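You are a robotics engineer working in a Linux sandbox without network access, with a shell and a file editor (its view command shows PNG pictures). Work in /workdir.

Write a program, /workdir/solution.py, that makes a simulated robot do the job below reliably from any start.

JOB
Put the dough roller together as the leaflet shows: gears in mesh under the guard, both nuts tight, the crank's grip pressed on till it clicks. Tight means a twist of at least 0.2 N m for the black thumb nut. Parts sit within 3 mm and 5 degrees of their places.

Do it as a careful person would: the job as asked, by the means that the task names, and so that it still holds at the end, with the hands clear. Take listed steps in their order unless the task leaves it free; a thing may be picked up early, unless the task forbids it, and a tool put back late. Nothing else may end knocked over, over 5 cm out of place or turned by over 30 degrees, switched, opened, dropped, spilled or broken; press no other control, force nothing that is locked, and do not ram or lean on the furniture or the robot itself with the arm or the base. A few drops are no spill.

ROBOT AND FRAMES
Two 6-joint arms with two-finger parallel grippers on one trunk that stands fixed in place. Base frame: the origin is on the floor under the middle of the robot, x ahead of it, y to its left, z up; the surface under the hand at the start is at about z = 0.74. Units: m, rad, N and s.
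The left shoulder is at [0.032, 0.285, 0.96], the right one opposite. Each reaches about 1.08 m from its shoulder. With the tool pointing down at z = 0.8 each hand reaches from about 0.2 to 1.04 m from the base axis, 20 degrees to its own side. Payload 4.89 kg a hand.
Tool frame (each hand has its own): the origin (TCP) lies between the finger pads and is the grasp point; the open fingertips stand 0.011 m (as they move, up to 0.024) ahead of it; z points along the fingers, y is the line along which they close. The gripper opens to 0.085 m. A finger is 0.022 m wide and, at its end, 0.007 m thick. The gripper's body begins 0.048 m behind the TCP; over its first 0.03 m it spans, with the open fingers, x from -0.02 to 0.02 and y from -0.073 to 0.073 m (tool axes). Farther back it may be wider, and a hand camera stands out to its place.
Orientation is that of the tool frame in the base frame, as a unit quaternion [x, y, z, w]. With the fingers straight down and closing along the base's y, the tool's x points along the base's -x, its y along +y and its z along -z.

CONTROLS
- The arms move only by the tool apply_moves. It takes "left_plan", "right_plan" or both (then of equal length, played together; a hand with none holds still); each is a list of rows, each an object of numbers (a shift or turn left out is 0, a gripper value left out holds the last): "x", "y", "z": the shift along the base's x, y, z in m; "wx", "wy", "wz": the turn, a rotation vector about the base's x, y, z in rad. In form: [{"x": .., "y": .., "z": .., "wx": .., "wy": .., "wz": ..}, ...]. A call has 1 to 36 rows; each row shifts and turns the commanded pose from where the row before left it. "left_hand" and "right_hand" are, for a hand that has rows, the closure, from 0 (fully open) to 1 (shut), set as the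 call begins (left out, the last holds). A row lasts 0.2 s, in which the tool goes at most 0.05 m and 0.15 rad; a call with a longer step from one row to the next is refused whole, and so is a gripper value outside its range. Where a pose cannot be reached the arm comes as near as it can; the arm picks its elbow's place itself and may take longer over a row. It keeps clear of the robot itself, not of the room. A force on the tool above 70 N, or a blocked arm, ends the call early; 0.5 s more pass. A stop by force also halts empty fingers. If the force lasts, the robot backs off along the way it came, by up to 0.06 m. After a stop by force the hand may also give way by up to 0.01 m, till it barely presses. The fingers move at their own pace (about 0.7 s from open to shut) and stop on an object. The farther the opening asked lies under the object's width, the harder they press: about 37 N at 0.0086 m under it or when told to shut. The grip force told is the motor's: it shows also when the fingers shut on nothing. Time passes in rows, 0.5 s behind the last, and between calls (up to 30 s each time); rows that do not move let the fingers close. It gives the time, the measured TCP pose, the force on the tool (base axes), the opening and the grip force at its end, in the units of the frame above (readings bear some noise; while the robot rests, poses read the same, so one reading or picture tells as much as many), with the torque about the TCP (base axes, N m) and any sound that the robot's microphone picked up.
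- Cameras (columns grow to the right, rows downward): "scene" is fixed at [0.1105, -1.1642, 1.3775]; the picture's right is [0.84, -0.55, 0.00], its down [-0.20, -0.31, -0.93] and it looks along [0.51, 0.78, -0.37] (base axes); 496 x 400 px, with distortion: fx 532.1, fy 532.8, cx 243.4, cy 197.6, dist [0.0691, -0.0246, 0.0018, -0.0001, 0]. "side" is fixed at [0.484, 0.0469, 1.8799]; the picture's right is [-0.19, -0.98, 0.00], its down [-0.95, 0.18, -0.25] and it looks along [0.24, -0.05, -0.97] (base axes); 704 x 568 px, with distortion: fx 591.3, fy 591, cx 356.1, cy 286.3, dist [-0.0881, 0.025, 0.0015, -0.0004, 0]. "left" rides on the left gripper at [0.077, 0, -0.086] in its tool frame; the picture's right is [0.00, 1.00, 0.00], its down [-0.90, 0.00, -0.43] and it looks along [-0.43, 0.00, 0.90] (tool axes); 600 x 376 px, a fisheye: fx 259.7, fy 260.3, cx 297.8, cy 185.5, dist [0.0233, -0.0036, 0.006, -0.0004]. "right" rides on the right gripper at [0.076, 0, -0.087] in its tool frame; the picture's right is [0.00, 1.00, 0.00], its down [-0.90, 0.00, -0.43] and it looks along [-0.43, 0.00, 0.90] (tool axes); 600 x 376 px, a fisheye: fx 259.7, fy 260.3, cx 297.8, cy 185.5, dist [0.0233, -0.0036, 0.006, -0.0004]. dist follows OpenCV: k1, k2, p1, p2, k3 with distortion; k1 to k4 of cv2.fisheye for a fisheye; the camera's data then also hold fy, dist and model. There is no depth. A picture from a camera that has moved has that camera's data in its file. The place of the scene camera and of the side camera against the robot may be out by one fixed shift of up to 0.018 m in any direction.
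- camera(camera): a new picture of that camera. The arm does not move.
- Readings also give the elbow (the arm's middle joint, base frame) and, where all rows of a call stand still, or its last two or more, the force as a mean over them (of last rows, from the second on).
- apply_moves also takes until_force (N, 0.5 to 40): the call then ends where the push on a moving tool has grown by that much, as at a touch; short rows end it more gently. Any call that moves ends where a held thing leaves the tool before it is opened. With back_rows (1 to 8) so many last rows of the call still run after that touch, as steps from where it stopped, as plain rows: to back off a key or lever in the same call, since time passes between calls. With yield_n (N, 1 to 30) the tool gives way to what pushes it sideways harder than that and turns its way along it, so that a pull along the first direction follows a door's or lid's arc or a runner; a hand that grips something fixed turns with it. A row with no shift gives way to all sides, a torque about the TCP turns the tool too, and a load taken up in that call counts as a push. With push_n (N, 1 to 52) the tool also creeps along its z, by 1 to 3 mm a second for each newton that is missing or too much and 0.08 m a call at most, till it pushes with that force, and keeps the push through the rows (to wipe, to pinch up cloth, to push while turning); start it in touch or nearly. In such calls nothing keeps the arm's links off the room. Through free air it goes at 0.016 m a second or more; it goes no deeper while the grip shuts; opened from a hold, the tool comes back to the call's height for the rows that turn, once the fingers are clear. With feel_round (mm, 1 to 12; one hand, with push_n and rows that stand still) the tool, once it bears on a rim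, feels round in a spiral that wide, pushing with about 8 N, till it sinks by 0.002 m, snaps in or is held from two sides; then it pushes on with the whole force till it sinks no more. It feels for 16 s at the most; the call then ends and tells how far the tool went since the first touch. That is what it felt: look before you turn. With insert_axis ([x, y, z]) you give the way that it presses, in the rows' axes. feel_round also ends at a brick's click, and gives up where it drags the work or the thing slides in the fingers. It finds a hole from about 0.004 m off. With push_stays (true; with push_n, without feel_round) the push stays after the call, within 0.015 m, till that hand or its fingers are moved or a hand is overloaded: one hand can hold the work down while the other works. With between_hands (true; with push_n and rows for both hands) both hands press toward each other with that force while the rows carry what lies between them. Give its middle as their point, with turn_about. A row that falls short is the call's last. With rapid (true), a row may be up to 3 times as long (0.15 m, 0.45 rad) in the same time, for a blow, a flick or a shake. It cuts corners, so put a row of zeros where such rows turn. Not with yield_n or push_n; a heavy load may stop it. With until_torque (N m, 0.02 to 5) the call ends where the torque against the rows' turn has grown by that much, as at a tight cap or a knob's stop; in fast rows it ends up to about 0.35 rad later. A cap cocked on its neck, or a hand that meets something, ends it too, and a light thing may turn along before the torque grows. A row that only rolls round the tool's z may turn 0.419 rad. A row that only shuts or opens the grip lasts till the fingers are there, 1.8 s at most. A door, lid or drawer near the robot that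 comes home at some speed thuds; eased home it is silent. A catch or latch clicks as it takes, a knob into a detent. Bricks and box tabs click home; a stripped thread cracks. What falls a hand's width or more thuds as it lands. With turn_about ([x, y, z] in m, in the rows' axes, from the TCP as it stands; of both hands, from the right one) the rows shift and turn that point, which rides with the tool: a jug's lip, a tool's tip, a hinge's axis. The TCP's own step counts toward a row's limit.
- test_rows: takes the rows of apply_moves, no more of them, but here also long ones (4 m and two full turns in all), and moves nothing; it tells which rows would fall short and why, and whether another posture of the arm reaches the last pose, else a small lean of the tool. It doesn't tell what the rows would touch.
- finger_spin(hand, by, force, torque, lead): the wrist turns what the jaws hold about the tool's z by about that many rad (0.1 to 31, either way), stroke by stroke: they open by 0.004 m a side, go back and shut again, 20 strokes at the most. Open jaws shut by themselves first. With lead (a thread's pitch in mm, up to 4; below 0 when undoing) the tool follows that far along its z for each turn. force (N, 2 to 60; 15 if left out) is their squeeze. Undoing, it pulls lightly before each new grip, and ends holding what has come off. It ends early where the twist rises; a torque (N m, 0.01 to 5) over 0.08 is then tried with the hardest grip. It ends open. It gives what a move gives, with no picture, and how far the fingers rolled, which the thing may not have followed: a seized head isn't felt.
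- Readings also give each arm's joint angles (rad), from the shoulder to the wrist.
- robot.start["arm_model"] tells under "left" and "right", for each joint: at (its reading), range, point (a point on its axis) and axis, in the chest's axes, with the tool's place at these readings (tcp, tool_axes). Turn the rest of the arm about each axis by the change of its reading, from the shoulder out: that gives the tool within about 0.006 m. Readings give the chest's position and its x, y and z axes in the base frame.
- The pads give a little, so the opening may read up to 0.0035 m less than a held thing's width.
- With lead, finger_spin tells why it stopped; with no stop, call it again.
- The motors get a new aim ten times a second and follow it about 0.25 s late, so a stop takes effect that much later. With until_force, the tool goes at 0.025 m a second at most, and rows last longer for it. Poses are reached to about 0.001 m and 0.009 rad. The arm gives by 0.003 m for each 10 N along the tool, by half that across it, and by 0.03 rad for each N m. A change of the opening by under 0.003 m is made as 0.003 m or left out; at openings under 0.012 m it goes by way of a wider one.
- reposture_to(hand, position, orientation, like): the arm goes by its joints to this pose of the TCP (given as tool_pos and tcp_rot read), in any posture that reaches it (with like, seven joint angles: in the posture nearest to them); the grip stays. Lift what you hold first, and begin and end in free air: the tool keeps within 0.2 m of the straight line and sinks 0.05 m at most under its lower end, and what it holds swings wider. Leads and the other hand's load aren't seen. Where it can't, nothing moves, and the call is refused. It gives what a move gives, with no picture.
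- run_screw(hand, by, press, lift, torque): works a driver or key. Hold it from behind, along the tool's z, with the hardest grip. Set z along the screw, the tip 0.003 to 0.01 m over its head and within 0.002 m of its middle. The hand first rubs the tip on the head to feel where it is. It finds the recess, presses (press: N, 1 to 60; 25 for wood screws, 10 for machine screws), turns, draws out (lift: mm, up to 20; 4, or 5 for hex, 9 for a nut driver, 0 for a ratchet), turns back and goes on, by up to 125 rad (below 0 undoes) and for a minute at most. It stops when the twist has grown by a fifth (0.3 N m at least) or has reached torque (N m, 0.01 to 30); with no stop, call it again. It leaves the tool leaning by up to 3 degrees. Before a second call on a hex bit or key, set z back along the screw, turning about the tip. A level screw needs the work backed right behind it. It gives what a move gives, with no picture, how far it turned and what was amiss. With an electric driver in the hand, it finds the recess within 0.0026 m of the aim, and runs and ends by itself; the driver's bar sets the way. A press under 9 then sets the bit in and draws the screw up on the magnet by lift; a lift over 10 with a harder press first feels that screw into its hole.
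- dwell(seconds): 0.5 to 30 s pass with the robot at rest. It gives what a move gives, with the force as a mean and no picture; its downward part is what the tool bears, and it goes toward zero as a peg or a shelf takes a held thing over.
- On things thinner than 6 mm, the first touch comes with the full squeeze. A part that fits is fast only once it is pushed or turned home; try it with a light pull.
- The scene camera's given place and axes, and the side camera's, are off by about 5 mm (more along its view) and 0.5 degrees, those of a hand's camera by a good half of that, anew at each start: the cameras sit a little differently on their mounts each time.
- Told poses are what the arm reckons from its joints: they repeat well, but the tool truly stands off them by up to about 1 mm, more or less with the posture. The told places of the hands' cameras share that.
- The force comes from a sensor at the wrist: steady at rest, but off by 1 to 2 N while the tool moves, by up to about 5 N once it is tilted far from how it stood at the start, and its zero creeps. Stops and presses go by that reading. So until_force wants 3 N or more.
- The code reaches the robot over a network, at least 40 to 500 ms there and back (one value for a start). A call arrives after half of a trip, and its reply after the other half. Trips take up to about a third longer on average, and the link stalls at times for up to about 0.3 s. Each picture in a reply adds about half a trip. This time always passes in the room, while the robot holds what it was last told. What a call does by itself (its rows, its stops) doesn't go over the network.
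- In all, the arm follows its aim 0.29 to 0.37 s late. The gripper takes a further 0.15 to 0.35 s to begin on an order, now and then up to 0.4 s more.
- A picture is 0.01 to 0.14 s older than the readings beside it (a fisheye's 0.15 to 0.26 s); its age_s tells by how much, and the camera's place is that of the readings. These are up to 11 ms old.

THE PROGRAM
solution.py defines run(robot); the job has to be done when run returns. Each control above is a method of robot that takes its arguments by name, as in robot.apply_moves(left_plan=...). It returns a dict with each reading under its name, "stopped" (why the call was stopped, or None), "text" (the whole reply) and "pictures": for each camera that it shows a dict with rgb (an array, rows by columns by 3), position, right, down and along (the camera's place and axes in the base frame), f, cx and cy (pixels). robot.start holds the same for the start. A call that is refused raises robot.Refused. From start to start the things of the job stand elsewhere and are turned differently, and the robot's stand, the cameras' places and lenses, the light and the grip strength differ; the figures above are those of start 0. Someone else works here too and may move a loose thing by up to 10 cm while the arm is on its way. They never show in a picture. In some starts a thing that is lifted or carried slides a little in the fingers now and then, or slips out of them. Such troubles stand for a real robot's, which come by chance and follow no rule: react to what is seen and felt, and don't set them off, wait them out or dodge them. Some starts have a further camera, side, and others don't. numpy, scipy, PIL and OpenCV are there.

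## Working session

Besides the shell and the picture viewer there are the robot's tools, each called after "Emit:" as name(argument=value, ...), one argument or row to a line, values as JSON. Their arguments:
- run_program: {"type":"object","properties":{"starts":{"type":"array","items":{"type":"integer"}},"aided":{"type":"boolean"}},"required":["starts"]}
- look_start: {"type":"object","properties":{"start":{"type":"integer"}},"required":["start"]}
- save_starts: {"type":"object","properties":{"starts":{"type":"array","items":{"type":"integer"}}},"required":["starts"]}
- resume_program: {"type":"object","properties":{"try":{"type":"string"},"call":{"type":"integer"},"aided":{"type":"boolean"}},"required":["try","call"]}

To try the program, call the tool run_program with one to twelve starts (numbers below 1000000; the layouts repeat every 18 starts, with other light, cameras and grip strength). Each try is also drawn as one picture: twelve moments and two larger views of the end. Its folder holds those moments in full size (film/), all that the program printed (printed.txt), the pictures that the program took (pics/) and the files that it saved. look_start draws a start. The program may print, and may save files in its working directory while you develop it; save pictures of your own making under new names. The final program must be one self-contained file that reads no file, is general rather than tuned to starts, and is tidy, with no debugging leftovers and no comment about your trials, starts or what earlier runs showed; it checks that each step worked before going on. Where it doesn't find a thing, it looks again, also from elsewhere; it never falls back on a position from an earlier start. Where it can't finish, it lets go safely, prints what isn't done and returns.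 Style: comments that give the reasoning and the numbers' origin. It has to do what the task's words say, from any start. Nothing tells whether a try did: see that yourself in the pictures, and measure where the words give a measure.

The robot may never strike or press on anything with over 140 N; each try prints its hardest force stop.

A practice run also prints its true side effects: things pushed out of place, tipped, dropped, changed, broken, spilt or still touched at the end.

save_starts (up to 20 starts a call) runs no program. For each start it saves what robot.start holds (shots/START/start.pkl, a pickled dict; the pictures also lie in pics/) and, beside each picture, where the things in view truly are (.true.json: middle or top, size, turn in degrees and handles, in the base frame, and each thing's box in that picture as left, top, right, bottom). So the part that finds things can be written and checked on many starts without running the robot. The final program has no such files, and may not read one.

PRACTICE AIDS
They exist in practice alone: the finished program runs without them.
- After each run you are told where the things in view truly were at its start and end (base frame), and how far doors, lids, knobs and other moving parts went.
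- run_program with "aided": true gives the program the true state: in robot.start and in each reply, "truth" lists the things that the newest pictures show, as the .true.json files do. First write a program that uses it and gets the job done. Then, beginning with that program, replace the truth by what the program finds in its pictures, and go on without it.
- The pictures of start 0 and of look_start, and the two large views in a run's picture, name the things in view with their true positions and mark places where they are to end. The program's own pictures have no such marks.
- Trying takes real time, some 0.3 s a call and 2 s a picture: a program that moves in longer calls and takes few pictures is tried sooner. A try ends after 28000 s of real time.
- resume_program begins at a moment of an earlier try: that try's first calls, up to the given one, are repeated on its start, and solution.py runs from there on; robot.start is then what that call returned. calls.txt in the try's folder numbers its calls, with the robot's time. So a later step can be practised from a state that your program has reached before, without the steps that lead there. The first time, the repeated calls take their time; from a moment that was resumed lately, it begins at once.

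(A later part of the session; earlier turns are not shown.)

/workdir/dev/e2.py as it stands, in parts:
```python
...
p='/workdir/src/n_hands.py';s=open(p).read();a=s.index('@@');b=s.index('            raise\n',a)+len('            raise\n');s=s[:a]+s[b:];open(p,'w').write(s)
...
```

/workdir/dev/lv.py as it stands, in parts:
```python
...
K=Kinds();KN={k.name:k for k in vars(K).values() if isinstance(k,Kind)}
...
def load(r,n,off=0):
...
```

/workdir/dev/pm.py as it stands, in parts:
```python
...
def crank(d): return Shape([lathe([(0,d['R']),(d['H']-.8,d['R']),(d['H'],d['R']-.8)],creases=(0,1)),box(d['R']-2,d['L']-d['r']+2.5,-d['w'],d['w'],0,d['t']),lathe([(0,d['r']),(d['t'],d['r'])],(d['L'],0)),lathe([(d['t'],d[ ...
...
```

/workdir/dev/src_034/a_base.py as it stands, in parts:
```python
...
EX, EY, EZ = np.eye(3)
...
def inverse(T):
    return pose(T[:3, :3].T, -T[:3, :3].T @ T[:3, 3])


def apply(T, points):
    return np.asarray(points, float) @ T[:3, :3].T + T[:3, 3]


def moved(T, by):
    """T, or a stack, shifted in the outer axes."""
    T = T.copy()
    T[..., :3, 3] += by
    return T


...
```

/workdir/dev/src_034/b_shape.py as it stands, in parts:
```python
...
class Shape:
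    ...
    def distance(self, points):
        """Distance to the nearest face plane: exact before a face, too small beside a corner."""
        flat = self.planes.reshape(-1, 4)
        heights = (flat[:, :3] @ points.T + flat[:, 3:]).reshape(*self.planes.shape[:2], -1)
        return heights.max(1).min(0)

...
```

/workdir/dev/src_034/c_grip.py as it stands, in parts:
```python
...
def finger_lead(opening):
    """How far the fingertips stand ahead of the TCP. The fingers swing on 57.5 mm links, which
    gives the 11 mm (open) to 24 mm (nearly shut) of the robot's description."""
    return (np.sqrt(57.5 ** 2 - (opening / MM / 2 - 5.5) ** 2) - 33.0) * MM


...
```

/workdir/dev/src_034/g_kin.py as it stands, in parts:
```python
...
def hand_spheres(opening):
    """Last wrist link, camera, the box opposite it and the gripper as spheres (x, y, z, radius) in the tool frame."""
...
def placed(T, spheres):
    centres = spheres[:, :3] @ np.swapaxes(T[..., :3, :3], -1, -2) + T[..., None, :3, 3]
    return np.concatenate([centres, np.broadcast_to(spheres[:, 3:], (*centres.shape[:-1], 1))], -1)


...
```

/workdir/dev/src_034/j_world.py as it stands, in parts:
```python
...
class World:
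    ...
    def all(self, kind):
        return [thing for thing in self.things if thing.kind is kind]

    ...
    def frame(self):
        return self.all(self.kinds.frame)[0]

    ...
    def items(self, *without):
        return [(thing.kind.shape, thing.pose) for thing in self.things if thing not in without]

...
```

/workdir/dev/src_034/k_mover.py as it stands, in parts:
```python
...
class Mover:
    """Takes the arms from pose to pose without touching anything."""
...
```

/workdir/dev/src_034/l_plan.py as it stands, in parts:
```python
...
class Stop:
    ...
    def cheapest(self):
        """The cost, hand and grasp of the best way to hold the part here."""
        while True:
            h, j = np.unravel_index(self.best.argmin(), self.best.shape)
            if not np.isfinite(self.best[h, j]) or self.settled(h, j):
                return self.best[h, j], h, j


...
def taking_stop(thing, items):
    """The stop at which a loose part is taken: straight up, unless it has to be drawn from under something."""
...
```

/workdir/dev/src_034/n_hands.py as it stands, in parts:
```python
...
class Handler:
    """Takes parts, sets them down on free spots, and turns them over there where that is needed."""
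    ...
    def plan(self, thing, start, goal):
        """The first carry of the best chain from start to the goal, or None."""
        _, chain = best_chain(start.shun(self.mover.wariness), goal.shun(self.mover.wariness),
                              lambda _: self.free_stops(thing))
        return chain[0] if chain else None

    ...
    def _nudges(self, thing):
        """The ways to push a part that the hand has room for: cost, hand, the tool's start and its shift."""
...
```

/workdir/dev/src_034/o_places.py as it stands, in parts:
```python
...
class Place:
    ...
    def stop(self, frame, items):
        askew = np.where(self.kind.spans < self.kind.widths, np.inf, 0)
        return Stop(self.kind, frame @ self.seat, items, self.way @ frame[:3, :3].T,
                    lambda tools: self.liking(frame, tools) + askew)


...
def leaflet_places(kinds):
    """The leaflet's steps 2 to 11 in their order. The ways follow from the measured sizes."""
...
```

```bash
cd /workdir; grep -n "GAP" runs/034_start96/log.txt | awk '{print}' | head -12; grep -c GAP runs/034_start96/log.txt; dev/lg.sh 034_start96 555 604 200 | head -70; cat src/h_arms.py; for d in runs/034_* runs/033_*; do echo $d $(grep -c GAP $d/log.txt); done
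```

```text
504:[676]   GAP right False 4.4 0.3 [ 0.2 -1.1  2. ]
505:[677]   GAP right False 4.1 0.3 [-0.2 -1.1  1. ]
508:[678]   GAP right False 4.5 0.1 [-0.2 -1.   1.4]
510:[679]   GAP right False 4.6 0.1 [ 0.  -0.8  1.5]
511:[681]   GAP right False 4.3 0.2 [-0.7 -1.4  0.9]
512:[683]   GAP right False 4.2 0.1 [-0.8 -0.6 -0.9]
513:[685]   GAP right False 4.6 0.3 [-0.8  0.   0.1]
514:[687]   GAP right False 4.3 0.4 [ 0.9 -0.8  1.7]
519:[689]   GAP right False 4.3 0.4 [ 0.8 -0.3  1.4]
520:[690]   GAP right False 4.7 0.3 [ 1.  -2.4  1.7]
522:[691]   GAP right False 4.8 0.3 [ 2.  -1.5  2.5]
524:[692]   GAP right False 4.7 0.3 [ 1.1 -1.2  2.4]
446
[555] measure crank [555] True q0.76 lead82 [ 0.28 -0.07 -0. ] [ 0. 0.01 -0.24]
[561] . apply 19 {} t=1814.2 F[ 2.1 -2.8 3.2] M[-0.21 0.14 0.28] w0.0 stopped in row 16 (right hand): the held thing left the tool; the commanded pose is now the measured one thud
[561] SETBACK stopped in row 16 (right hand): the held thing left the tool; the commanded pose is now the measured one < do fill fit_in go >
[568] measure frame [566, 568] True q1.15 lead30 [-0.44 -0.27 -0.01] [ 0.01 0.05 -0.04]
[568] STEP do crank t=1836.1 cpu120
[572] frame q1.09 [ 0.31 -0.24 0.1 ] [-0.04 -0.01 0.08]
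[574] frame q0.92 [ 0.46 0.41 -0.11] [-0.02 0. -0.04]
[576] frame q1.17 [-0.36 -0.64 0.04] [ 0. 0.01 -0.01]
[576] hexagon roll 6.0
[576] FIND AGAIN crank
[586] measure crank [584, 586] True q0.82 lead102 [-0.02 0.13 0.35] [-0.53 0.28 -0.07]
[586] found [-90.04 12.65 -68.3 ] [ 5.12 -93.03 16.36]
[586] NUDGE crank [-149.86 48.18 10.01]
[590] . apply 16 {'uf': 8.0} t=1948.7 F[ 1.3 -2.6 2.4] M[ 0.1 0.05 -0.02] w0.0 
[592] nudged [-33.26 43.72 0.82] [0. 0. 0.]
[592] FIND AGAIN crank
[603] measure crank [601, 603] True q0.88 lead105 [-0.16 0.65 0.88] [ 5.35 1.55 -0. ]
[603] found [47.33 28.08 -0.45] [ 5.29 1.15 -0.14]
[603] NUDGE crank [-149.3 48.48 8.62]


# ---------------------------------------------------------------------------------------------
# Talking to the robot
# ---------------------------------------------------------------------------------------------

class Arms:
    """Moves the hands through absolute poses, and keeps the latest readings."""

    ROWS_PER_CALL = 36

    def __init__(self, robot):
        self.robot, self.reading = robot, robot.start
        self.aim = {hand: self.tool(hand) for hand in HANDS}
        self.sounds = []
        # How each camera sits on its hand as told (a mean, as single readings are rounded),
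        # and the correction to that, which calibrate() measures.
        self.told_mounts = {hand: [] for hand in HANDS}
        self.mounts = {hand: np.eye(4) for hand in HANDS}

    def tool(self, hand):
        return pose(Rotation.from_quat(self.reading[hand + "_tcp_rot"]).as_matrix(), self.reading[hand + "_tool_pos"])

    def joints(self, hand):
        q = joints_for(hand, self.tool(hand))
        return q if np.isfinite(q).all() else np.delete(self.reading[hand + "_joint angles"], 2)

    def opening(self, hand):
        return self.reading[hand + "_grip_width"]

    def force(self, hand):
        return np.array(self.reading[hand + "_wrist_force"])

    def call(self, control, hands, **arguments):
        """Runs a control that moves these hands; tells why it stopped, or None."""
        try:
            self.reading = getattr(self.robot, control)(**arguments)
        except self.robot.Refused as refusal:
            raise Setback(f"the robot refused: {refusal}") from refusal
        if self.reading.get("heard"):
            self.sounds.append(str(self.reading["heard"]))
        for hand in hands:
            # A stop, and any control that steers by itself, leaves the aim at the measured pose.
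            if self.reading["stopped"] or control != "apply_moves":
                self.aim[hand] = self.tool(hand)
        return self.reading["stopped"]

    def follow(self, paths, rest=2, **options):
        """Plays a list of poses for each hand, then rests so many rows, as the arm runs late."""
        paths = {hand: [*path, *[path[-1]] * rest] for hand, path in paths.items()}
        for first in range(0, max(map(len, paths.values())), self.ROWS_PER_CALL):
            plans, ends = {}, {}
            for hand, path in paths.items():
                part = [self.aim[hand], *path[first:first + self.ROWS_PER_CALL]]
                plans[hand + "_plan"] = [dict(zip(("x", "y", "z", "wx", "wy", "wz"), map(float, twist_between(a, b))))
                                         for a, b in zip(part, part[1:])]
                ends[hand] = part[-1]
            stopped = self.call("apply_moves", paths, **plans, **options)
            if stopped:
                return stopped
            self.aim.update(ends)
            if any(self._fell_short(hand) for hand in paths):
                self.aim.update({hand: self.tool(hand) for hand in paths})
                return "the arm fell short of a pose"
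        return None

    def _fell_short(self, hand):
        """A row out of reach ends a call without a word, and the robot goes on from where it has got to.
        An arm that presses on something is off its aim too, but only because it gives."""
        distance, angle = gap_between(self.tool(hand), self.aim[hand])
        return (distance > 0.008 or angle > 3) and np.linalg.norm(self.force(hand)) < 15

    def slide(self, hand, goal, step=0.025, **options):
        return self.follow({hand: line_between(self.aim[hand], goal, step)}, **options)

    def settle(self, hand, goal, lever=0.0):
        """Reaches goal as exactly as the arm can, for a point that far ahead of the TCP.

        The arm ignores errors under 1 mm and 0.009 rad, but follows a larger step well. So the
        goal is approached from just beyond those bounds, and what is still missing is added."""
        aside = goal @ shift(z=-3 * MM) @ turn(EZ, 1.5)
        for _ in range(3):
            stopped = self.follow({hand: [*line_between(self.aim[hand], aside, 0.02), goal]})
            if stopped:
                return stopped
            miss = twist_between(goal, self.tool(hand))
            if np.linalg.norm(miss[:3] + np.cross(miss[3:], lever * goal[:3, 2])) < 0.45 * MM:
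                break
            self.aim[hand] = self.tool(hand)
        return None

    def open_to(self, hand, width):
        """Sets the opening, and waits for the fingers, which may begin up to 0.75 s late."""
        if abs(width - self.opening(hand)) > 3 * MM:
            closure = float(np.clip(1 - width / FULL_OPENING, 0, 1))
            self.follow({hand: [self.aim[hand]]}, rest=4, **{hand + "_hand": closure})

    def look(self, hand, known):
        picture = self.robot.camera(camera=hand)["pictures"][hand]
        view = View(hand, picture, self.mounts, opening=self.opening(hand), known=known)
        self.told_mounts[hand].append(twist_between(CAMERA_ON_TOOL, inverse(self.tool(hand)) @ view.told))
        view.tool = view.told @ inverse(twisted(CAMERA_ON_TOOL, np.median(self.told_mounts[hand], 0)))
        return view
runs/034_start100 6
runs/034_start102 7
runs/034_start107 4
runs/034_start89 3
runs/034_start90 10
runs/034_start91 6
runs/034_start92 8
runs/034_start93 6
runs/034_start94 13
runs/034_start95 3
runs/034_start96 446
runs/034_start99 7
runs/033_start20 12
runs/033_start25 9
runs/033_start31 7
runs/033_start44 8
runs/033_start47 4
runs/033_start51 6
runs/033_start52 8
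runs/033_start55 10
runs/033_start85 5
runs/033_start86 6
```

```bash
cd /workdir; grep -h "GAP" runs/034_start{100,102,107,89,90,91,92,93,94,95,99}/log.txt | cut -c1-90 | head -40; sed -n '/_wrap(Handler, .nudge/,/^@/p' dev/debug.py; cat dev/mock.py | head -60; cat dev/core.py; cat src/j_world.py
```

```text
[518]   GAP right False 5.4 0.4 [-10.   -7.5  29. ]
[525]   GAP left False 4.3 0.7 [-10.4  13.7   0. ]
[526]   GAP left False 4.9 1.0 [-12.4  16.2   0.1]
[527]   GAP left False 5.9 1.1 [-14.   18.5  -0.1]
[528]   GAP left False 6.9 1.2 [-16.9  20.5  -0.1]
[530]   GAP right True 22.1 0.3 [ 0.7  0.1 -1.6]
[755]   GAP left False 5.1 0.3 [-6.7  3.2 30.3]
[760]   GAP right False 4.2 0.9 [-6.8 -9.2 -0.2]
[761]   GAP right False 5.0 1.0 [ -8.4 -11.1  -0.2]
[762]   GAP right False 5.0 1.0 [ -9.1 -11.7   0.8]
[763]   GAP right False 6.1 1.1 [-11.1 -15.3   1.8]
[764]   GAP right False 7.1 1.2 [-13.  -17.7   2. ]
[766]   GAP left True 19.4 0.3 [-1.2  0.1  0.1]
[563]   GAP left False 6.0 0.6 [-4.1  4.7 30.4]
[571]   GAP right False 4.6 0.7 [13.3 -5.2  0.3]
[572]   GAP right False 5.7 1.1 [16.4 -6.8  0.3]
[574]   GAP left True 17.6 0.6 [0.1 0.6 1.3]
[798]   GAP left False 5.8 0.4 [-5.2  4.4 29.7]
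[805]   GAP right False 4.6 0.7 [10.6 -3.7  0.1]
[807]   GAP left True 18.0 0.4 [ 1.2  0.3 -0.7]
[696]   GAP left False 4.6 0.4 [-5.7 -0.5 -1.3]
[697]   GAP left False 4.6 0.2 [ 0.7 -2.2 -1. ]
[738]   GAP right False 5.4 0.4 [-4.  -5.4 30.6]
[744]   GAP left False 4.3 0.2 [-12.7   2.6   0.9]
[745]   GAP left False 5.3 0.3 [-15.1   3.5   0.5]
[746]   GAP left False 6.2 0.6 [-17.2   5.    1.2]
[747]   GAP left False 6.4 0.6 [-17.4   6.1   2.8]
[748]   GAP left False 7.5 0.8 [-19.9   5.9   3.2]
[749]   GAP left False 8.5 0.8 [-22.5   6.9   3.7]
[751]   GAP right True 21.6 0.4 [ 0.9 -1.2 -0.4]
[607]   GAP right False 5.2 0.2 [-4.9 -2.4 29.9]
[615]   GAP left False 4.1 0.4 [-11.9  -0.1   1.7]
[616]   GAP left False 4.5 0.5 [-13.1   0.3   2.2]
[617]   GAP left False 5.4 0.5 [-16.4   0.1   2.8]
[618]   GAP left False 6.5 0.7 [-19.1  -0.7   3.2]
[620]   GAP right True 20.5 0.3 [-0.8  0.2  0. ]
[528]   GAP right False 4.8 0.3 [ -3.2 -11.   -0.9]
[529]   GAP right False 4.9 0.4 [-1.4  0.1  0. ]
[587]   GAP left False 5.0 0.4 [-4.8  2.5 29.2]
[598]   GAP right False 4.1 0.4 [  0.2 -11.6  -0.2]
@_wrap(Handler, 'nudge')
def _(f, s, thing):
    T = thing.pose; F = s.world.frame.pose; L('NUDGE', thing.kind.name, apply(inverse(F), thing.middle) * 1e3); f(s, thing); L('  nudged', _tw(T, thing.pose, F[:3, :3]))
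@_wrap(Handler, 'set_down')
exec(open('/workdir/dev/core.py').read())
import sys; sys.path.insert(0,'/workdir/dev')
from truth import things as truth_things
class Mock:
    class Refused(Exception): pass
    def __init__(s,n):
        s.start=pickle.load(open(f'/workdir/shots/{n}/start.pkl','rb')); s.T={h:tool_of(s.start,h) for h in HANDS}; s.w={h:.085 for h in HANDS}
        s.rows=0; s.calls=0; s.pics=0; s.start['truth']=truth_things(n)
    def reading(s):
        r={'stopped':None,'text':''}
        for h in HANDS:
            r[h+'_tool_pos']=s.T[h][:3,3].copy(); r[h+'_tcp_rot']=Rotation.from_matrix(s.T[h][:3,:3]).as_quat(); r[h+'_grip_width']=s.w[h]; r[h+'_wrist_force']=np.zeros(3); r[h+'_moment']=np.zeros(3)
            r[h+'_joint angles']=np.insert(joints_for(h,s.T[h]),2,0)
        return r
    def apply_moves(s,**k):
        s.calls+=1
        for h in HANDS:
            if h+'_hand' in k: s.w[h]=.085*(1-k[h+'_hand'])
            for row in k.get(h+'_plan',[]):
                t=np.array([row[a] for a in('x','y','z','wx','wy','wz')])
                assert np.linalg.norm(t[:3])<=.05 and np.linalg.norm(t[3:])<=.15,t
                s.T[h]=twisted(s.T[h],t)
                assert np.isfinite(joints_for(h,s.T[h])).all()
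        s.rows+=max(len(k.get(h+'_plan',[])) for h in HANDS)
        return s.reading()
    def camera(s,camera):
        s.pics+=1;p=dict(s.start['pictures'][camera]); C=s.T[camera]@CAMERA_ON_TOOL
        p.update(position=C[:3,3],right=C[:3,0],down=C[:3,1],along=C[:3,2]); return {'pictures':{camera:p}}
import glob,pickle,json
L=lambda *a:None
for _f in sorted(x.split('/')[-1][:-3] for x in glob.glob('/workdir/src/*.py')): exec(compile(open(f'/workdir/src/{_f}.py').read(),_f,'exec'))
def tool_of(r,h): return pose(Rotation.from_quat(r[h+'_tcp_rot']).as_matrix(),r[h+'_tool_pos'])
S0=pickle.load(open('/workdir/shots/0/start.pkl','rb'))
NOM={h:inverse(tool_of(S0,h))@View(h,S0['pictures'][h],{}).told for h in HANDS}
def loadv(fn,mounts):
    p,r=pickle.load(open(fn,'rb')); tag=fn.split('/')[-1][:-4]
    h='right' if tag[:2] in('gd','bd') or tag in('t_top','t_c','pl_top') else 'left'
    v=View(h,p,mounts,None,.085); v.tool=v.told@inverse(NOM[h]); v.tag=tag; return v
def overlay(v,items,target=None,span=None,N=600,others=(),gamma=.75,up=None):
    eye=v.camera[:3,3]
    if target is None: target=apply(items[0][1],items[0][0].middle)
    if span is None: span=items[0][0].radius*2.3
    d=unit(target-eye)
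    if up is None: up=EZ if d[2]>-.95 else EX
    r=unit(np.cross(d,up)); dn=np.cross(d,r); g=(np.arange(N)-N/2+.5)*span/N
    uv=v.project(target+g[None,:,None]*r+g[:,None,None]*dn).astype(np.float32)
    im=cv2.remap(v.rgb,uv[...,0],uv[...,1],cv2.INTER_CUBIC); im=np.ascontiguousarray((255*(im/255.)**gamma).astype(np.uint8)[...,::-1])
    for k,(sh,T) in enumerate(items):
        P,_=v.visible_edges(sh,T,[o for o in list(items)+list(others) if o[1] is not T]); Y=apply(T,P)-eye
        s=np.linalg.norm(target-eye)/np.maximum(Y@d,1e-3); q=np.c_[(Y@r)*s,(Y@dn)*s]*N/span+N/2-.5
        for x in q[(np.abs(q)<2*N).all(1)]: cv2.circle(im,tuple(int(a) for a in x*16),17,[(0,255,0),(255,0,255),(0,0,255),(255,255,0)][k%4],-1,cv2.LINE_AA,4)
    cv2.putText(im,getattr(v,'tag',''),(5,18),0,.6,(0,255,255),2); return im
def sheet(ims,cols,fn='m.png'):
    ims=list(ims)
    while len(ims)%cols: ims.append(np.zeros_like(ims[0]))
    cv2.imwrite('/workdir/dev/'+fn,np.vstack([np.hstack(ims[i:i+cols]) for i in range(0,len(ims),cols)]))

np.set_printoptions(precision=2,suppress=True,linewidth=170)
def truth_pose(K,t):
    n=t['name'];c=np.array(t['centre']);Z=lambda a:shift(c[0],c[1],.74)@turn(EZ,t['yaw']+a)
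    if 'frame' in n:return K.frame,Z(0)@K.frame.first_rest
    if 'bronze' in n:return K.bronze,Z(0)@K.bronze.first_rest
    if 'keeper' in n:return K.keeper,Z(0)@K.keeper.first_rest
    if 'thumb' in n:return K.nut,Z(0)@K.nut.first_rest
    if 'dough' in n:return K.table,Z(0)@K.table.first_rest
    if 'top plate' in n:return K.plate,Z(0)@K.plate.first_rest
    if 'roller crank' in n:return K.crank,Z(180)@K.crank.first_rest
    if 'guard' in n:return K.guard,Z(0)@K.guard.rests[0 if t['tilt']<45 else 1]
    if 'walnut' in n:return K.grip,Z(0)@K.grip.first_rest
    if 'long' in n:return K.drive,Z(-156)@K.drive.first_rest
    if 'short' in n:return K.top,Z(-159)@K.top.first_rest
    if 'board' in n and t['size'][0]>.2:return K.board,Z(0)@K.board.first_rest
    return None,None


# ---------------------------------------------------------------------------------------------
# What is where
# ---------------------------------------------------------------------------------------------

class Thing:
    def __init__(self, kind, T, quality=1.0, lead=0.0):
        """quality and lead are what refine() made of the views that showed it."""
        self.kind, self.pose, self.quality, self.lead = kind, T, quality, lead
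        # Its pose in the frame's axes, once it has been fitted.
        self.seat = None
        # Whether it has fallen, and so may lie askew.
        self.fallen = False

    @property
    def middle(self):
        return apply(self.pose, self.kind.shape.middle)


class World:
    """The things on the table, as last seen."""

    # Where things are looked for, from (x, y) to (x, y): a little more than the arms can reach.
    AREA = (0.15, -0.8), (1.25, 0.85)

    def __init__(self):
        self.kinds, self.things = Kinds(), []
        # Until the leaflet, the tallest thing, is found, it may be anywhere beyond the shoulders.
        self.unseen = [(Shape([box(290, 1300, -1000, 1000, 0, 275)], step=500), shift(z=FLOOR))]
        # The lines (normal and offset) round that part of the table on which things were seen to stand.
        self.bounds = None

    def all(self, kind):
        return [thing for thing in self.things if thing.kind is kind]

    @property
    def frame(self):
        return self.all(self.kinds.frame)[0]

    @property
    def fitted(self):
        return [thing for thing in self.things if thing.seat is not None]

    @property
    def loose(self):
        return [thing for thing in self.things if thing.seat is None and thing.kind not in self.kinds.fixtures]

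    def items(self, *without):
        return [(thing.kind.shape, thing.pose) for thing in self.things if thing not in without]

    def move(self, thing, T):
        """Notes a new pose; the frame takes along what is fitted to it."""
        thing.pose = T
        if thing.kind is self.kinds.frame:
            for part in self.fitted:
                part.pose = T @ part.seat
        elif thing.seat is not None:
            thing.seat = inverse(self.frame.pose) @ T

    def mark_bounds(self):
        corners = np.concatenate([apply(T, shape.corners) for shape, T in self.items()])
        self.bounds = ConvexHull(corners[:, :2]).equations

    def inland(self, points):
        """How far points lie within the bounds."""
        return -(points[..., :2] @ self.bounds[:, :2].T + self.bounds[:, 2]).max(-1)

    def off_frame(self, point):
        """The level distance of a point from the frame's base."""
        middle, half = self.frame.kind.shape.boxes[0]
        return np.linalg.norm(np.maximum(np.abs(apply(inverse(self.frame.pose), point) - middle) - half, 0)[:2])

    def ground(self, points, without):
        """The height over the table of the frame's base or the board that lies at each point, else 0."""
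        heights = np.zeros(len(points))
        for thing in self.things:
            if thing.kind in (self.kinds.frame, self.kinds.rack, self.kinds.board) and thing not in without:
                middle, half = thing.kind.shape.boxes[0]
                heights[(np.abs(apply(inverse(thing.pose), points) - middle) < half)[:, :2].all(1)] = 2 * half[2]
        return heights

    def dropped(self, thing):
        """The pose at which a thing would first meet something if it sank straight down."""
        points, others = apply(thing.pose, thing.kind.spheres[:, :3]), self.items(thing)
        for down in np.arange(2 * MM, 1, 2 * MM):
            # Fits are tight, so a graze does not count.
            if sunk(points - down * EZ, others) > 1.5 * MM:
                break
        return moved(thing.pose, (2 * MM - down) * EZ)

    def search(self, kind, overhead, rests, count, without=(), hints=(), fallen=False):
        """Things of this kind that are not yet known, as the views show them, the best first."""
        others, off = self.items(*without), 12 if kind.shape.radius > 0.2 else 8
        lifts, tilts = [0], [np.zeros(3)]
        if fallen:
            # What has fallen may lie or lean on the flat things, or have stayed up on the machine.
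            lifts += [0.012, 0.024] + [kind.footing(T) - FLOOR - sag for T in hints for sag in (0, 0.02)
                                       if kind.footing(T) > FLOOR + 0.05]
            tilts += [min(0.45, 0.014 / kind.shape.radius) * axis for axis in (EX, -EX, EY, -EY)]

        def supported(points, rest):
            return points + EZ * self.ground(points, without)[:, None] * (kind.footing(rest) < MM)

        def free(points):
            gaps = [shape.distance(apply(inverse(T), points)) for shape, T in others]
            return np.min(gaps + [np.ones(len(points))], 0) > 0.3 * np.ptp(kind.shape.corners, axis=0).min()

        proposals = []
        for lift in lifts:
            found = [(score, pose(T[:3, :3], supported(T[None, :3, 3], rest)[0])) for rest in shift(z=lift) @ rests
                     for score, T in overhead.proposals(kind, rest, count, lambda at: free(supported(at, rest)))]
            proposals += sorted(found, key=lambda proposal: -proposal[0])[:count // 2 if lift else count]
        proposals += [(proposals[0][0] if proposals else 1.0, T) for T in hints]
        ranked, middle = [], shift(*kind.shape.middle)
        for score, T in proposals:
            views = best_views(kind, T, overhead.views, others, 5)
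            for tilt in tilts if views else ():
                start = twisted(T @ middle, np.r_[0, 0, 0, tilt]) @ inverse(middle)
                thing = Thing(kind, *refine(kind, start, views, others, off, rests, 6 if fallen else 0.15))
                # What is nearly hidden would be borne out by any one edge.
                thing.quality *= ramp(max(view.share_shown(kind.shape, thing.pose, others) for view in views), 0.2, 0.4)
                ranked.append((thing.quality * np.sqrt(score), thing))
        # A fit may end on a better find, or on a part of the same look that is known already.
        rollers = self.kinds.drive, self.kinds.top
        things, twins = [], [thing for thing in self.things if thing not in without
                             and thing.kind in (rollers if kind in rollers else (kind,))]
        for _, thing in sorted(ranked, key=lambda pair: -pair[0]):
            if all(np.linalg.norm(thing.middle - other.middle) > 0.02 for other in things + twins):
                things.append(thing)
        return things
```

```bash
cd /workdir/dev; cat > t20.py <<'E'
from lv import *
import time
class A: pass
def setup(run,n):
    v,W=load(run,n)
    mover=Mover.__new__(Mover); mover.troubles=[]; mover.world=W
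    return v,W,Handler(None,W,mover,None)
if __name__=='__main__':
    v,W,H=setup('034_start96',595)
    v2,W2=load('034_start96',603)
    c=W.all(K.crank)[0]; c.pose=W2.all(K.crank)[0].pose
    F=W.frame.pose
    print('crank in frame',(inverse(F)@c.pose)[:3]*[1,1,1,1e3], c.middle)
    t=time.time()
    ns=sorted(H._nudges(c),key=lambda n:n[0]); print(time.time()-t)
    for cost,hand,tool,way in ns:
        sp=placed(np.array([moved(tool,way*s) for s in np.linspace(0,1,56)]),hand_spheres(0))
        d=np.array([(c.kind.shape.distance(apply(inverse(c.pose),s[:,:3]))-s[:,3]).min() for s in sp])
        hit=np.argmax(d<0) if (d<0).any() else None
        tip=apply(tool,finger_lead(0)*EZ)
        print(f'{cost:.1f}',hand,way@F[:3,:3]*1e3,'tip',apply(inverse(F),tip)*1e3,'lean',round(np.degrees(np.arccos(-tool[2,2]))),'hit',hit,'deepest',round(d.min()*1e3,1))
    st=taking_stop(c,W.items(c)); print(st.cheapest())
    print(np.isfinite(st.costs).sum())
E
python3 t20.py
```

```text
crank in frame [[   0.36    0.04   -0.93 -143.25]
 [  -0.93   -0.04   -0.36   85.46]
 [  -0.05    1.      0.02   10.88]] [ 0.64 -0.08  0.75]
0.978419303894043
-0.9 right [-33.17  43.87  -0.01] tip [-112.38   -1.98   22.99] lean 40 hit None deepest 3.1
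0.2 right [-6.79 54.58 -0.01] tip [-142.53  -13.42   19.16] lean 20 hit None deepest 4.1
1.2 right [-3.7  29.77 -0.  ] tip [-142.53  -13.42   19.16] lean 20 hit None deepest 4.5
1.8 left [11.68 27.63  0.  ] tip [-173.92   -8.18   15.9 ] lean 0 hit None deepest 3.3
2.2 right [-18.09  23.93  -0.01] tip [-112.38   -1.98   22.99] lean 40 hit None deepest 3.1
3.7 left [-11.68 -27.63  -0.  ] tip [-124.75  108.16    7.28] lean 0 hit 38 deepest -6.6
5.1 left [  3.7  -29.77   0.  ] tip [-158.06  111.42   15.9 ] lean 0 hit 14 deepest -7.1
5.6 left [ 18.09 -23.93   0.01] tip [-187.99   98.03    7.26] lean 0 hit 27 deepest -6.6
5.8 left [  6.79 -54.58   0.01] tip [-158.06  111.42   15.9 ] lean 0 hit 8 deepest -7.1
11.6 left [-21.41 -50.66  -0.  ] tip [-124.76  108.16   15.91] lean 0 hit 26 deepest -6.6
(np.float32(3.5943656), np.int64(0), np.int64(85))
2
```

```bash
cd /workdir/dev; cat > t21.py <<'E'
from t20 import *
for n in (586,603,620,899,916,1140,1208,1630):
    v,W,H=setup('034_start96',n)
    c=W.all(K.crank)[0]
    place=leaflet_places(K)[-2]
    st=taking_stop(c,W.items(c)); ch=st.cheapest()
    goal=place.stop(W.frame.pose,W.items(c))
    t=time.time(); p=H.plan(c,st,goal)
    print(n,apply(inverse(W.frame.pose),c.middle)*1e3,ch,K.crank.widths[ch[2]],goal.cheapest(),p and p[2:],time.time()-t)
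    if n==586:
        for th in W.things: print(th.kind.name,th.seat is not None,th.middle, apply(inverse(W.frame.pose),th.middle)*1e3)
E
python3 t21.py; cat ../src/o_places.py | sed -n 1,139p
```

```text
586 [-150.1    48.72    9.28] (np.float32(2.9440212), np.int64(0), np.int64(85)) 0.008 (np.float32(1.1451687), np.int64(1), np.int64(6)) (np.int64(1), np.int64(89)) 0.24292445182800293
frame False [0.7  0.08 0.83] [16.   -0.   93.25]
leaflet False [1.   0.39 0.87] [ 359.38 -252.87  132.54]
guard True [0.71 0.17 0.83] [107.28   0.51  88.32]
top plate True [0.7  0.07 0.91] [  0.83  -0.65 171.  ]
drive roller True [0.7  0.06 0.84] [-4.25 -0.16 97.82]
top roller True [0.7  0.08 0.87] [  7.7   -0.03 133.98]
dough table True [0.76 0.06 0.81] [  0.55 -59.68  72.66]
dough table True [0.64 0.07 0.81] [-0.22 59.82 71.9 ]
bronze block True [ 0.69 -0.01  0.86] [-81.68  -0.01 122.14]
bronze block True [0.71 0.15 0.86] [ 82.38  -0.02 122.24]
crank grip False [0.51 0.07 0.75] [-19.25 187.74  11.03]
thumb nut True [0.73 0.15 0.92] [ 82.3  -20.19 181.74]
thumb nut True [ 0.67 -0.01  0.92] [-81.78  19.88 181.88]
keeper True [0.71 0.15 0.89] [ 82.36  -0.25 153.6 ]
keeper True [ 0.69 -0.01  0.89] [-82.01   0.19 153.33]
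crank False [ 0.63 -0.08  0.75] [-150.1    48.72    9.28]
rollers' rack False [0.78 0.36 0.75] [301.25 -37.51   8.46]
plate's board False [ 0.66 -0.25  0.75] [-324.44   -2.05   13.84]
603 [-150.17   48.01    9.77] (np.float32(3.5943656), np.int64(0), np.int64(85)) 0.008 (np.float32(1.1451687), np.int64(1), np.int64(6)) None 0.1774611473083496
620 [-149.06   49.12    6.58] (np.float32(inf), np.int64(0), np.int64(0)) 0.023899999999999998 (np.float32(1.1451687), np.int64(1), np.int64(6)) None 0.13485288619995117
899 [-135.43   19.84    8.94] (np.float32(inf), np.int64(0), np.int64(0)) 0.023899999999999998 (np.float32(1.14548), np.int64(1), np.int64(6)) None 0.15009069442749023
916 [-135.46   18.87    9.92] (np.float32(inf), np.int64(0), np.int64(0)) 0.023899999999999998 (np.float32(1.14548), np.int64(1), np.int64(6)) None 0.16173958778381348
1140 [-133.96   82.76    8.86] (np.float32(inf), np.int64(0), np.int64(0)) 0.023899999999999998 (np.float32(1.1453342), np.int64(1), np.int64(6)) None 0.1478736400604248
1208 [-153.82   80.47    9.3 ] (np.float32(2.6397846), np.int64(0), np.int64(81)) 0.008 (np.float32(1.1453342), np.int64(1), np.int64(6)) None 0.14408206939697266
1630 [-153.64   81.25   10.02] (np.float32(2.883962), np.int64(0), np.int64(85)) 0.008 (np.float32(1.1451225), np.int64(1), np.int64(6)) (np.int64(1), np.int64(89)) 0.24710655212402344


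# ---------------------------------------------------------------------------------------------
# The leaflet's steps
# ---------------------------------------------------------------------------------------------

def offset(x=0.0, y=0.0, z=0.0, roll=0.0):
    """A twist in the frame's axes from a shift (mm) and a roll (degrees) about the rollers' direction."""
    return np.array([x * MM, y * MM, z * MM, np.radians(roll), 0, 0])


# What to try where a part is blocked. The chamfers catch about 1 mm, and the socket about 3 degrees.
BESIDE = [offset(0.9 * x, 0.9 * y) for x, y in ((1, 0), (-1, 0), (0, 1), (0, -1), (2, 0), (-2, 0), (0, 2), (0, -2))]
BESIDE_END_ON = [offset(0, twist[1] / MM, twist[0] / MM) for twist in BESIDE]
ROLLED = [offset(roll=3.5 * k * s) for k in range(1, 9) for s in (1, -1)]


class Place:
    """Where a part goes and how it gets there, in the frame's axes."""

    def __init__(self, name, kind, seat, way, watch=(0, 0, 0), tries=BESIDE, rest=0):
        """way holds the shifts (mm) from the seat at which the part is lined up by sight; the last is
        some 4 mm short of its first touch. watch is the side from which the camera sees the fit best.
        rest is how much of the way (mm) may be left when a light push no longer moves the part."""
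        self.name, self.kind, self.seat, self.watch = name, kind, seat, np.array(watch)
        self.way, self.tries, self.rest = np.array(way) * MM, itertools.cycle(tries), rest * MM
        self.out = unit(self.way[-1])
        self.thing = None

    @property
    def filled(self):
        return self.thing is not None and self.thing.seat is not None

    def engaged(self, frame, within=np.inf):
        """Whether the part is somewhere on the last stretch of its way in, and within so much of its end."""
        if self.thing is None:
            return False
        off, stretch = self.offset(frame), min(self.way[-1] @ self.out, within)
        return np.linalg.norm(np.cross(off, self.out)) < 0.008 and abs(off @ self.out) < stretch

    def offset(self, frame):
        """The shift of the part's middle from where it belongs."""
        return apply(inverse(frame), self.thing.middle) - apply(self.seat, self.kind.shape.middle)

    def likely_seats(self, like):
        """Where the part may be once it is let go: at its seat, in the turn nearest to like, or short of it."""
        seat = self.kind.nearest_turn(self.seat, like)
        return [moved(seat, up * self.out) for up in np.arange(0, self.way[-1] @ self.out, 3 * MM)]

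    def liking(self, frame, tools):
        return 0.5 * (1 - tools[..., :3, 0] @ frame[:3, :3] @ self.watch)

    def stop(self, frame, items):
        askew = np.where(self.kind.spans < self.kind.widths, np.inf, 0)
        return Stop(self.kind, frame @ self.seat, items, self.way @ frame[:3, :3].T,
                    lambda tools: self.liking(frame, tools) + askew)


class NutPlace(Place):
    def liking(self, frame, tools):
        """The wrist spins a nut about the tool's own axis, so that has to be the stud's."""
        return np.where(tools[..., 2, 2] < -0.999, 0.0, np.inf)


class GripPlace(Place):
    def likely_seats(self, like):
        """A push on the grip may also turn the crank by some degrees."""
        seats = super().likely_seats(like)
        return [round_drive(by) @ seat for by in (0, -3, 3, -6, 6) for seat in seats]


DRIVE_SEAT = at(0, 0, DRIVE_AXIS)
GRIP_ON_CRANK = at(CRANK_THROW, 0, CRANK_THICKNESS)
# Half of the 30 degrees from tooth to tooth: a gap of the top gear faces a tooth of the lower one.
HALF_PITCH = 15


def crank_seat(roll):
    """The crank on its hexagon, with its socket toward the frame, turned so far from hanging straight down."""
    return DRIVE_SEAT @ turn(EX, roll) @ at(HUB_FACE, 0, 0) @ pose(axes_from(-EX, -EY))


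def roll_of(seat):
    """The other way round: how far (degrees) the crank is turned at this seat."""
    return np.degrees(twist_between(crank_seat(0), seat)[3])


def round_drive(degrees):
    """A turn round the drive roller's axis."""
    return DRIVE_SEAT @ turn(EX, degrees) @ inverse(DRIVE_SEAT)


def leaflet_places(kinds):
    """The leaflet's steps 2 to 11 in their order. The ways follow from the measured sizes."""
    def above(*heights):
        return [(0, 0, height) for height in heights]

    ends = ((1, "at the gears' end"), (-1, "at the crank's end"))
    return [
        Place("drive roller", kinds.drive, DRIVE_SEAT, above(115, 17), watch=EX),
        *(Place(f"bronze block {end}", kinds.bronze, at(s * POST_X, 0, BRONZE_FOOT), above(95, 65.5))
          for s, end in ends),
        Place("top roller", kinds.top, at(0, 0, TOP_AXIS) @ turn(EX, HALF_PITCH), above(80, 28), watch=EX,
              tries=ROLLED[4:6] + BESIDE),
        *(Place(f"keeper {end}", kinds.keeper, at(s * POST_X, 0, KEEPER_FOOT), above(60, 29.5)) for s, end in ends),
        # The guard comes in sideways over its socket, round the gears.
        Place("guard", kinds.guard, at(107.3, 0, GUARD_FOOT), [(40, 0, 25), (0, 0, 18)], watch=EX),
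        # Straight over its place, the plate would hide the whole frame from the camera.
        Place("top plate", kinds.plate, at(0, 0, PLATE_FOOT), [(0, 60, 50), (0, 0, 24)]),
        # A nut that has found its stud sinks over half of its 12 mm before the thread begins.
        # One that stays higher stands on the stud's tip, and would fall off as the fingers open.
        *(NutPlace(f"thumb nut {end}", kinds.nut, at(s * POST_X, -s * STUD_Y, NUT_FOOT), above(42, 16), rest=5.5)
          for s, end in ends),
        *(Place("dough table", kinds.table, at(0, s * 60, TABLE_FOOT), [(0, s * 25, 39), (0, 0, 18)], watch=s * EY)
          for s in (1, -1)),
        Place("crank", kinds.crank, crank_seat(0), [(-50, 0, 0), (-24, 0, 0)],
              tries=ROLLED[:4] + BESIDE_END_ON[:4] + ROLLED[4:]),
        GripPlace("crank's grip", kinds.grip, crank_seat(0) @ GRIP_ON_CRANK, [(-55, 0, 0), (-35, 0, 0)],
                  tries=BESIDE_END_ON, rest=15),
    ]


# On the grip's end, with the fingers' leading edge (11 mm from their middle) just under its axis.
PUSH = Touch([turn(EX, side) @ at(-Touch.SHORT, 0, -3) @ turn(EY, -lean) @ at(-11, 0, 0) @ DOWN @ turn(EZ, roll)
              for side in range(-45, 46, 15) for lean in range(0, 61, 10) for roll in (0, 180)])


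# On the top plate between the nuts, and on the base's free corners at the gears' end.
HOLD_SPOTS = (-30, 0, PLATE_FOOT + 8), (40, 0, PLATE_FOOT + 8), (112, 70, BASE_TOP), (112, -70, BASE_TOP)
HOLD_DOWN = Touch([at(x, y, z + Touch.SHORT + 11 * np.sin(np.radians(lean))) @ turn(EZ, side) @ turn(EY, lean)
                   @ DOWN @ turn(EZ, roll) for x, y, z in HOLD_SPOTS
                   for lean in (0, 12, 24) for side in range(0, 360 if lean else 1, 45) for roll in range(0, 360, 45)])

# The fingertips come to the grip's end along its axis, over this length.
PUSH_RUN = 0.012


def pressing_stop(frame, grip, items):
    return Stop(PUSH, pose(frame[:3, :3], apply(grip, GRIP_LENGTH * MM * EZ)), items, [-PUSH_RUN * frame[:3, 0]])
```

```bash
cd /workdir; cat dev/ed.py; sed -n 1,122p src/a_base.py
```

```text
def ed(f,*pairs):
    p=f if '/' in f else [x for x in __import__('glob').glob('/workdir/src/*.py') if x.split('/')[-1].startswith(f)][0];s=open(p).read()
    for a,b in zip(pairs[::2],pairs[1::2]):
        assert s.count(a)==1,(s.count(a),a);s=s.replace(a,b)
    open(p,'w').write(s)
"""Puts the dough roller together in the order of its leaflet.

The hands' cameras do all the seeing. A survey finds the parts by their outlines and colours, and
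pictures of the frame from many sides measure how each camera sits on its hand. From then on each
part is measured just before it is taken, and again in the hand, in one picture with the place it
goes to, so that the errors of arm and camera cancel. Every fit is felt going in and looked at
afterwards; a part that was moved, slid or fell is looked for anew and taken again.
"""

import contextlib
import functools
import itertools

import cv2
import numpy as np
from scipy import ndimage
from scipy.spatial import ConvexHull
from scipy.spatial.transform import Rotation

MM = 0.001
EX, EY, EZ = np.eye(3)
HANDS = ("left", "right")
OTHER = {"left": "right", "right": "left"}
# The height of the table's top, from the robot's description.
FLOOR = 0.74


class Setback(Exception):
    """A step went wrong in a way that a fresh look and another attempt may mend."""

    # How many of a step's attempts this uses up.
    weight = 1


class Missing(Setback):
    """A thing was looked for everywhere, and from several sides, in vain."""

    weight = 4


# ---------------------------------------------------------------------------------------------
# Poses: 4 x 4 matrices, in metres. Where it says so, a function takes stacks of them as well.
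# ---------------------------------------------------------------------------------------------

def unit(v):
    v = np.asarray(v, float)
    return v / (np.linalg.norm(v, axis=-1, keepdims=True) + 1e-12)


def pose(rotation=None, position=(0, 0, 0)):
    T = np.eye(4)
    if rotation is not None:
        T[:3, :3] = rotation
    T[:3, 3] = position
    return T


def shift(x=0.0, y=0.0, z=0.0):
    return pose(None, (x, y, z))


def at(x, y, z):
    """A shift that is given in mm."""
    return shift(x * MM, y * MM, z * MM)


def turn(axis, degrees):
    return pose(cv2.Rodrigues(np.radians(degrees) * np.asarray(axis, float))[0])


def inverse(T):
    return pose(T[:3, :3].T, -T[:3, :3].T @ T[:3, 3])


def apply(T, points):
    return np.asarray(points, float) @ T[:3, :3].T + T[:3, 3]


def moved(T, by):
    """T, or a stack, shifted in the outer axes."""
    T = T.copy()
    T[..., :3, 3] += by
    return T


def twisted(T, twist):
    """T shifted by twist[:3] and turned about its own origin by twist[3:], in the outer axes."""
    return pose(cv2.Rodrigues(np.array(twist[3:], float))[0] @ T[:3, :3], T[:3, 3] + twist[:3])


def twist_between(A, B):
    return np.r_[B[:3, 3] - A[:3, 3], Rotation.from_matrix(B[:3, :3] @ A[:3, :3].T).as_rotvec()]


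def gap_between(A, B):
    """Distance (m) and angle (degrees) between two poses."""
    twist = twist_between(A, B)
    return np.linalg.norm(twist[:3]), np.degrees(np.linalg.norm(twist[3:]))


def line_between(A, B, step, swing=0.14):
    """Evenly spaced poses after A up to B, at most step (m) and swing (rad) apart."""
    twist = twist_between(A, B)
    count = int(max(np.linalg.norm(twist[:3]) / step, np.linalg.norm(twist[3:]) / swing)) + 1
    return [twisted(A, twist * (k + 1) / count) for k in range(count)]


def axes_from(z, y):
    """The rotation with this z axis whose y axis lies nearest to the given one."""
    z = unit(z)
    x = unit(np.cross(y, z))
    return np.stack([x, np.cross(z, x), z], 1)


def levelled(T):
    """T turned by the least angle that makes its z axis point straight up."""
    return twisted(T, np.r_[0, 0, 0, np.cross(T[:3, 2], EZ)])


def grounded(T):
    """T levelled, and with its origin on the table."""
    return moved(levelled(T), (FLOOR - T[2, 3]) * EZ)
```

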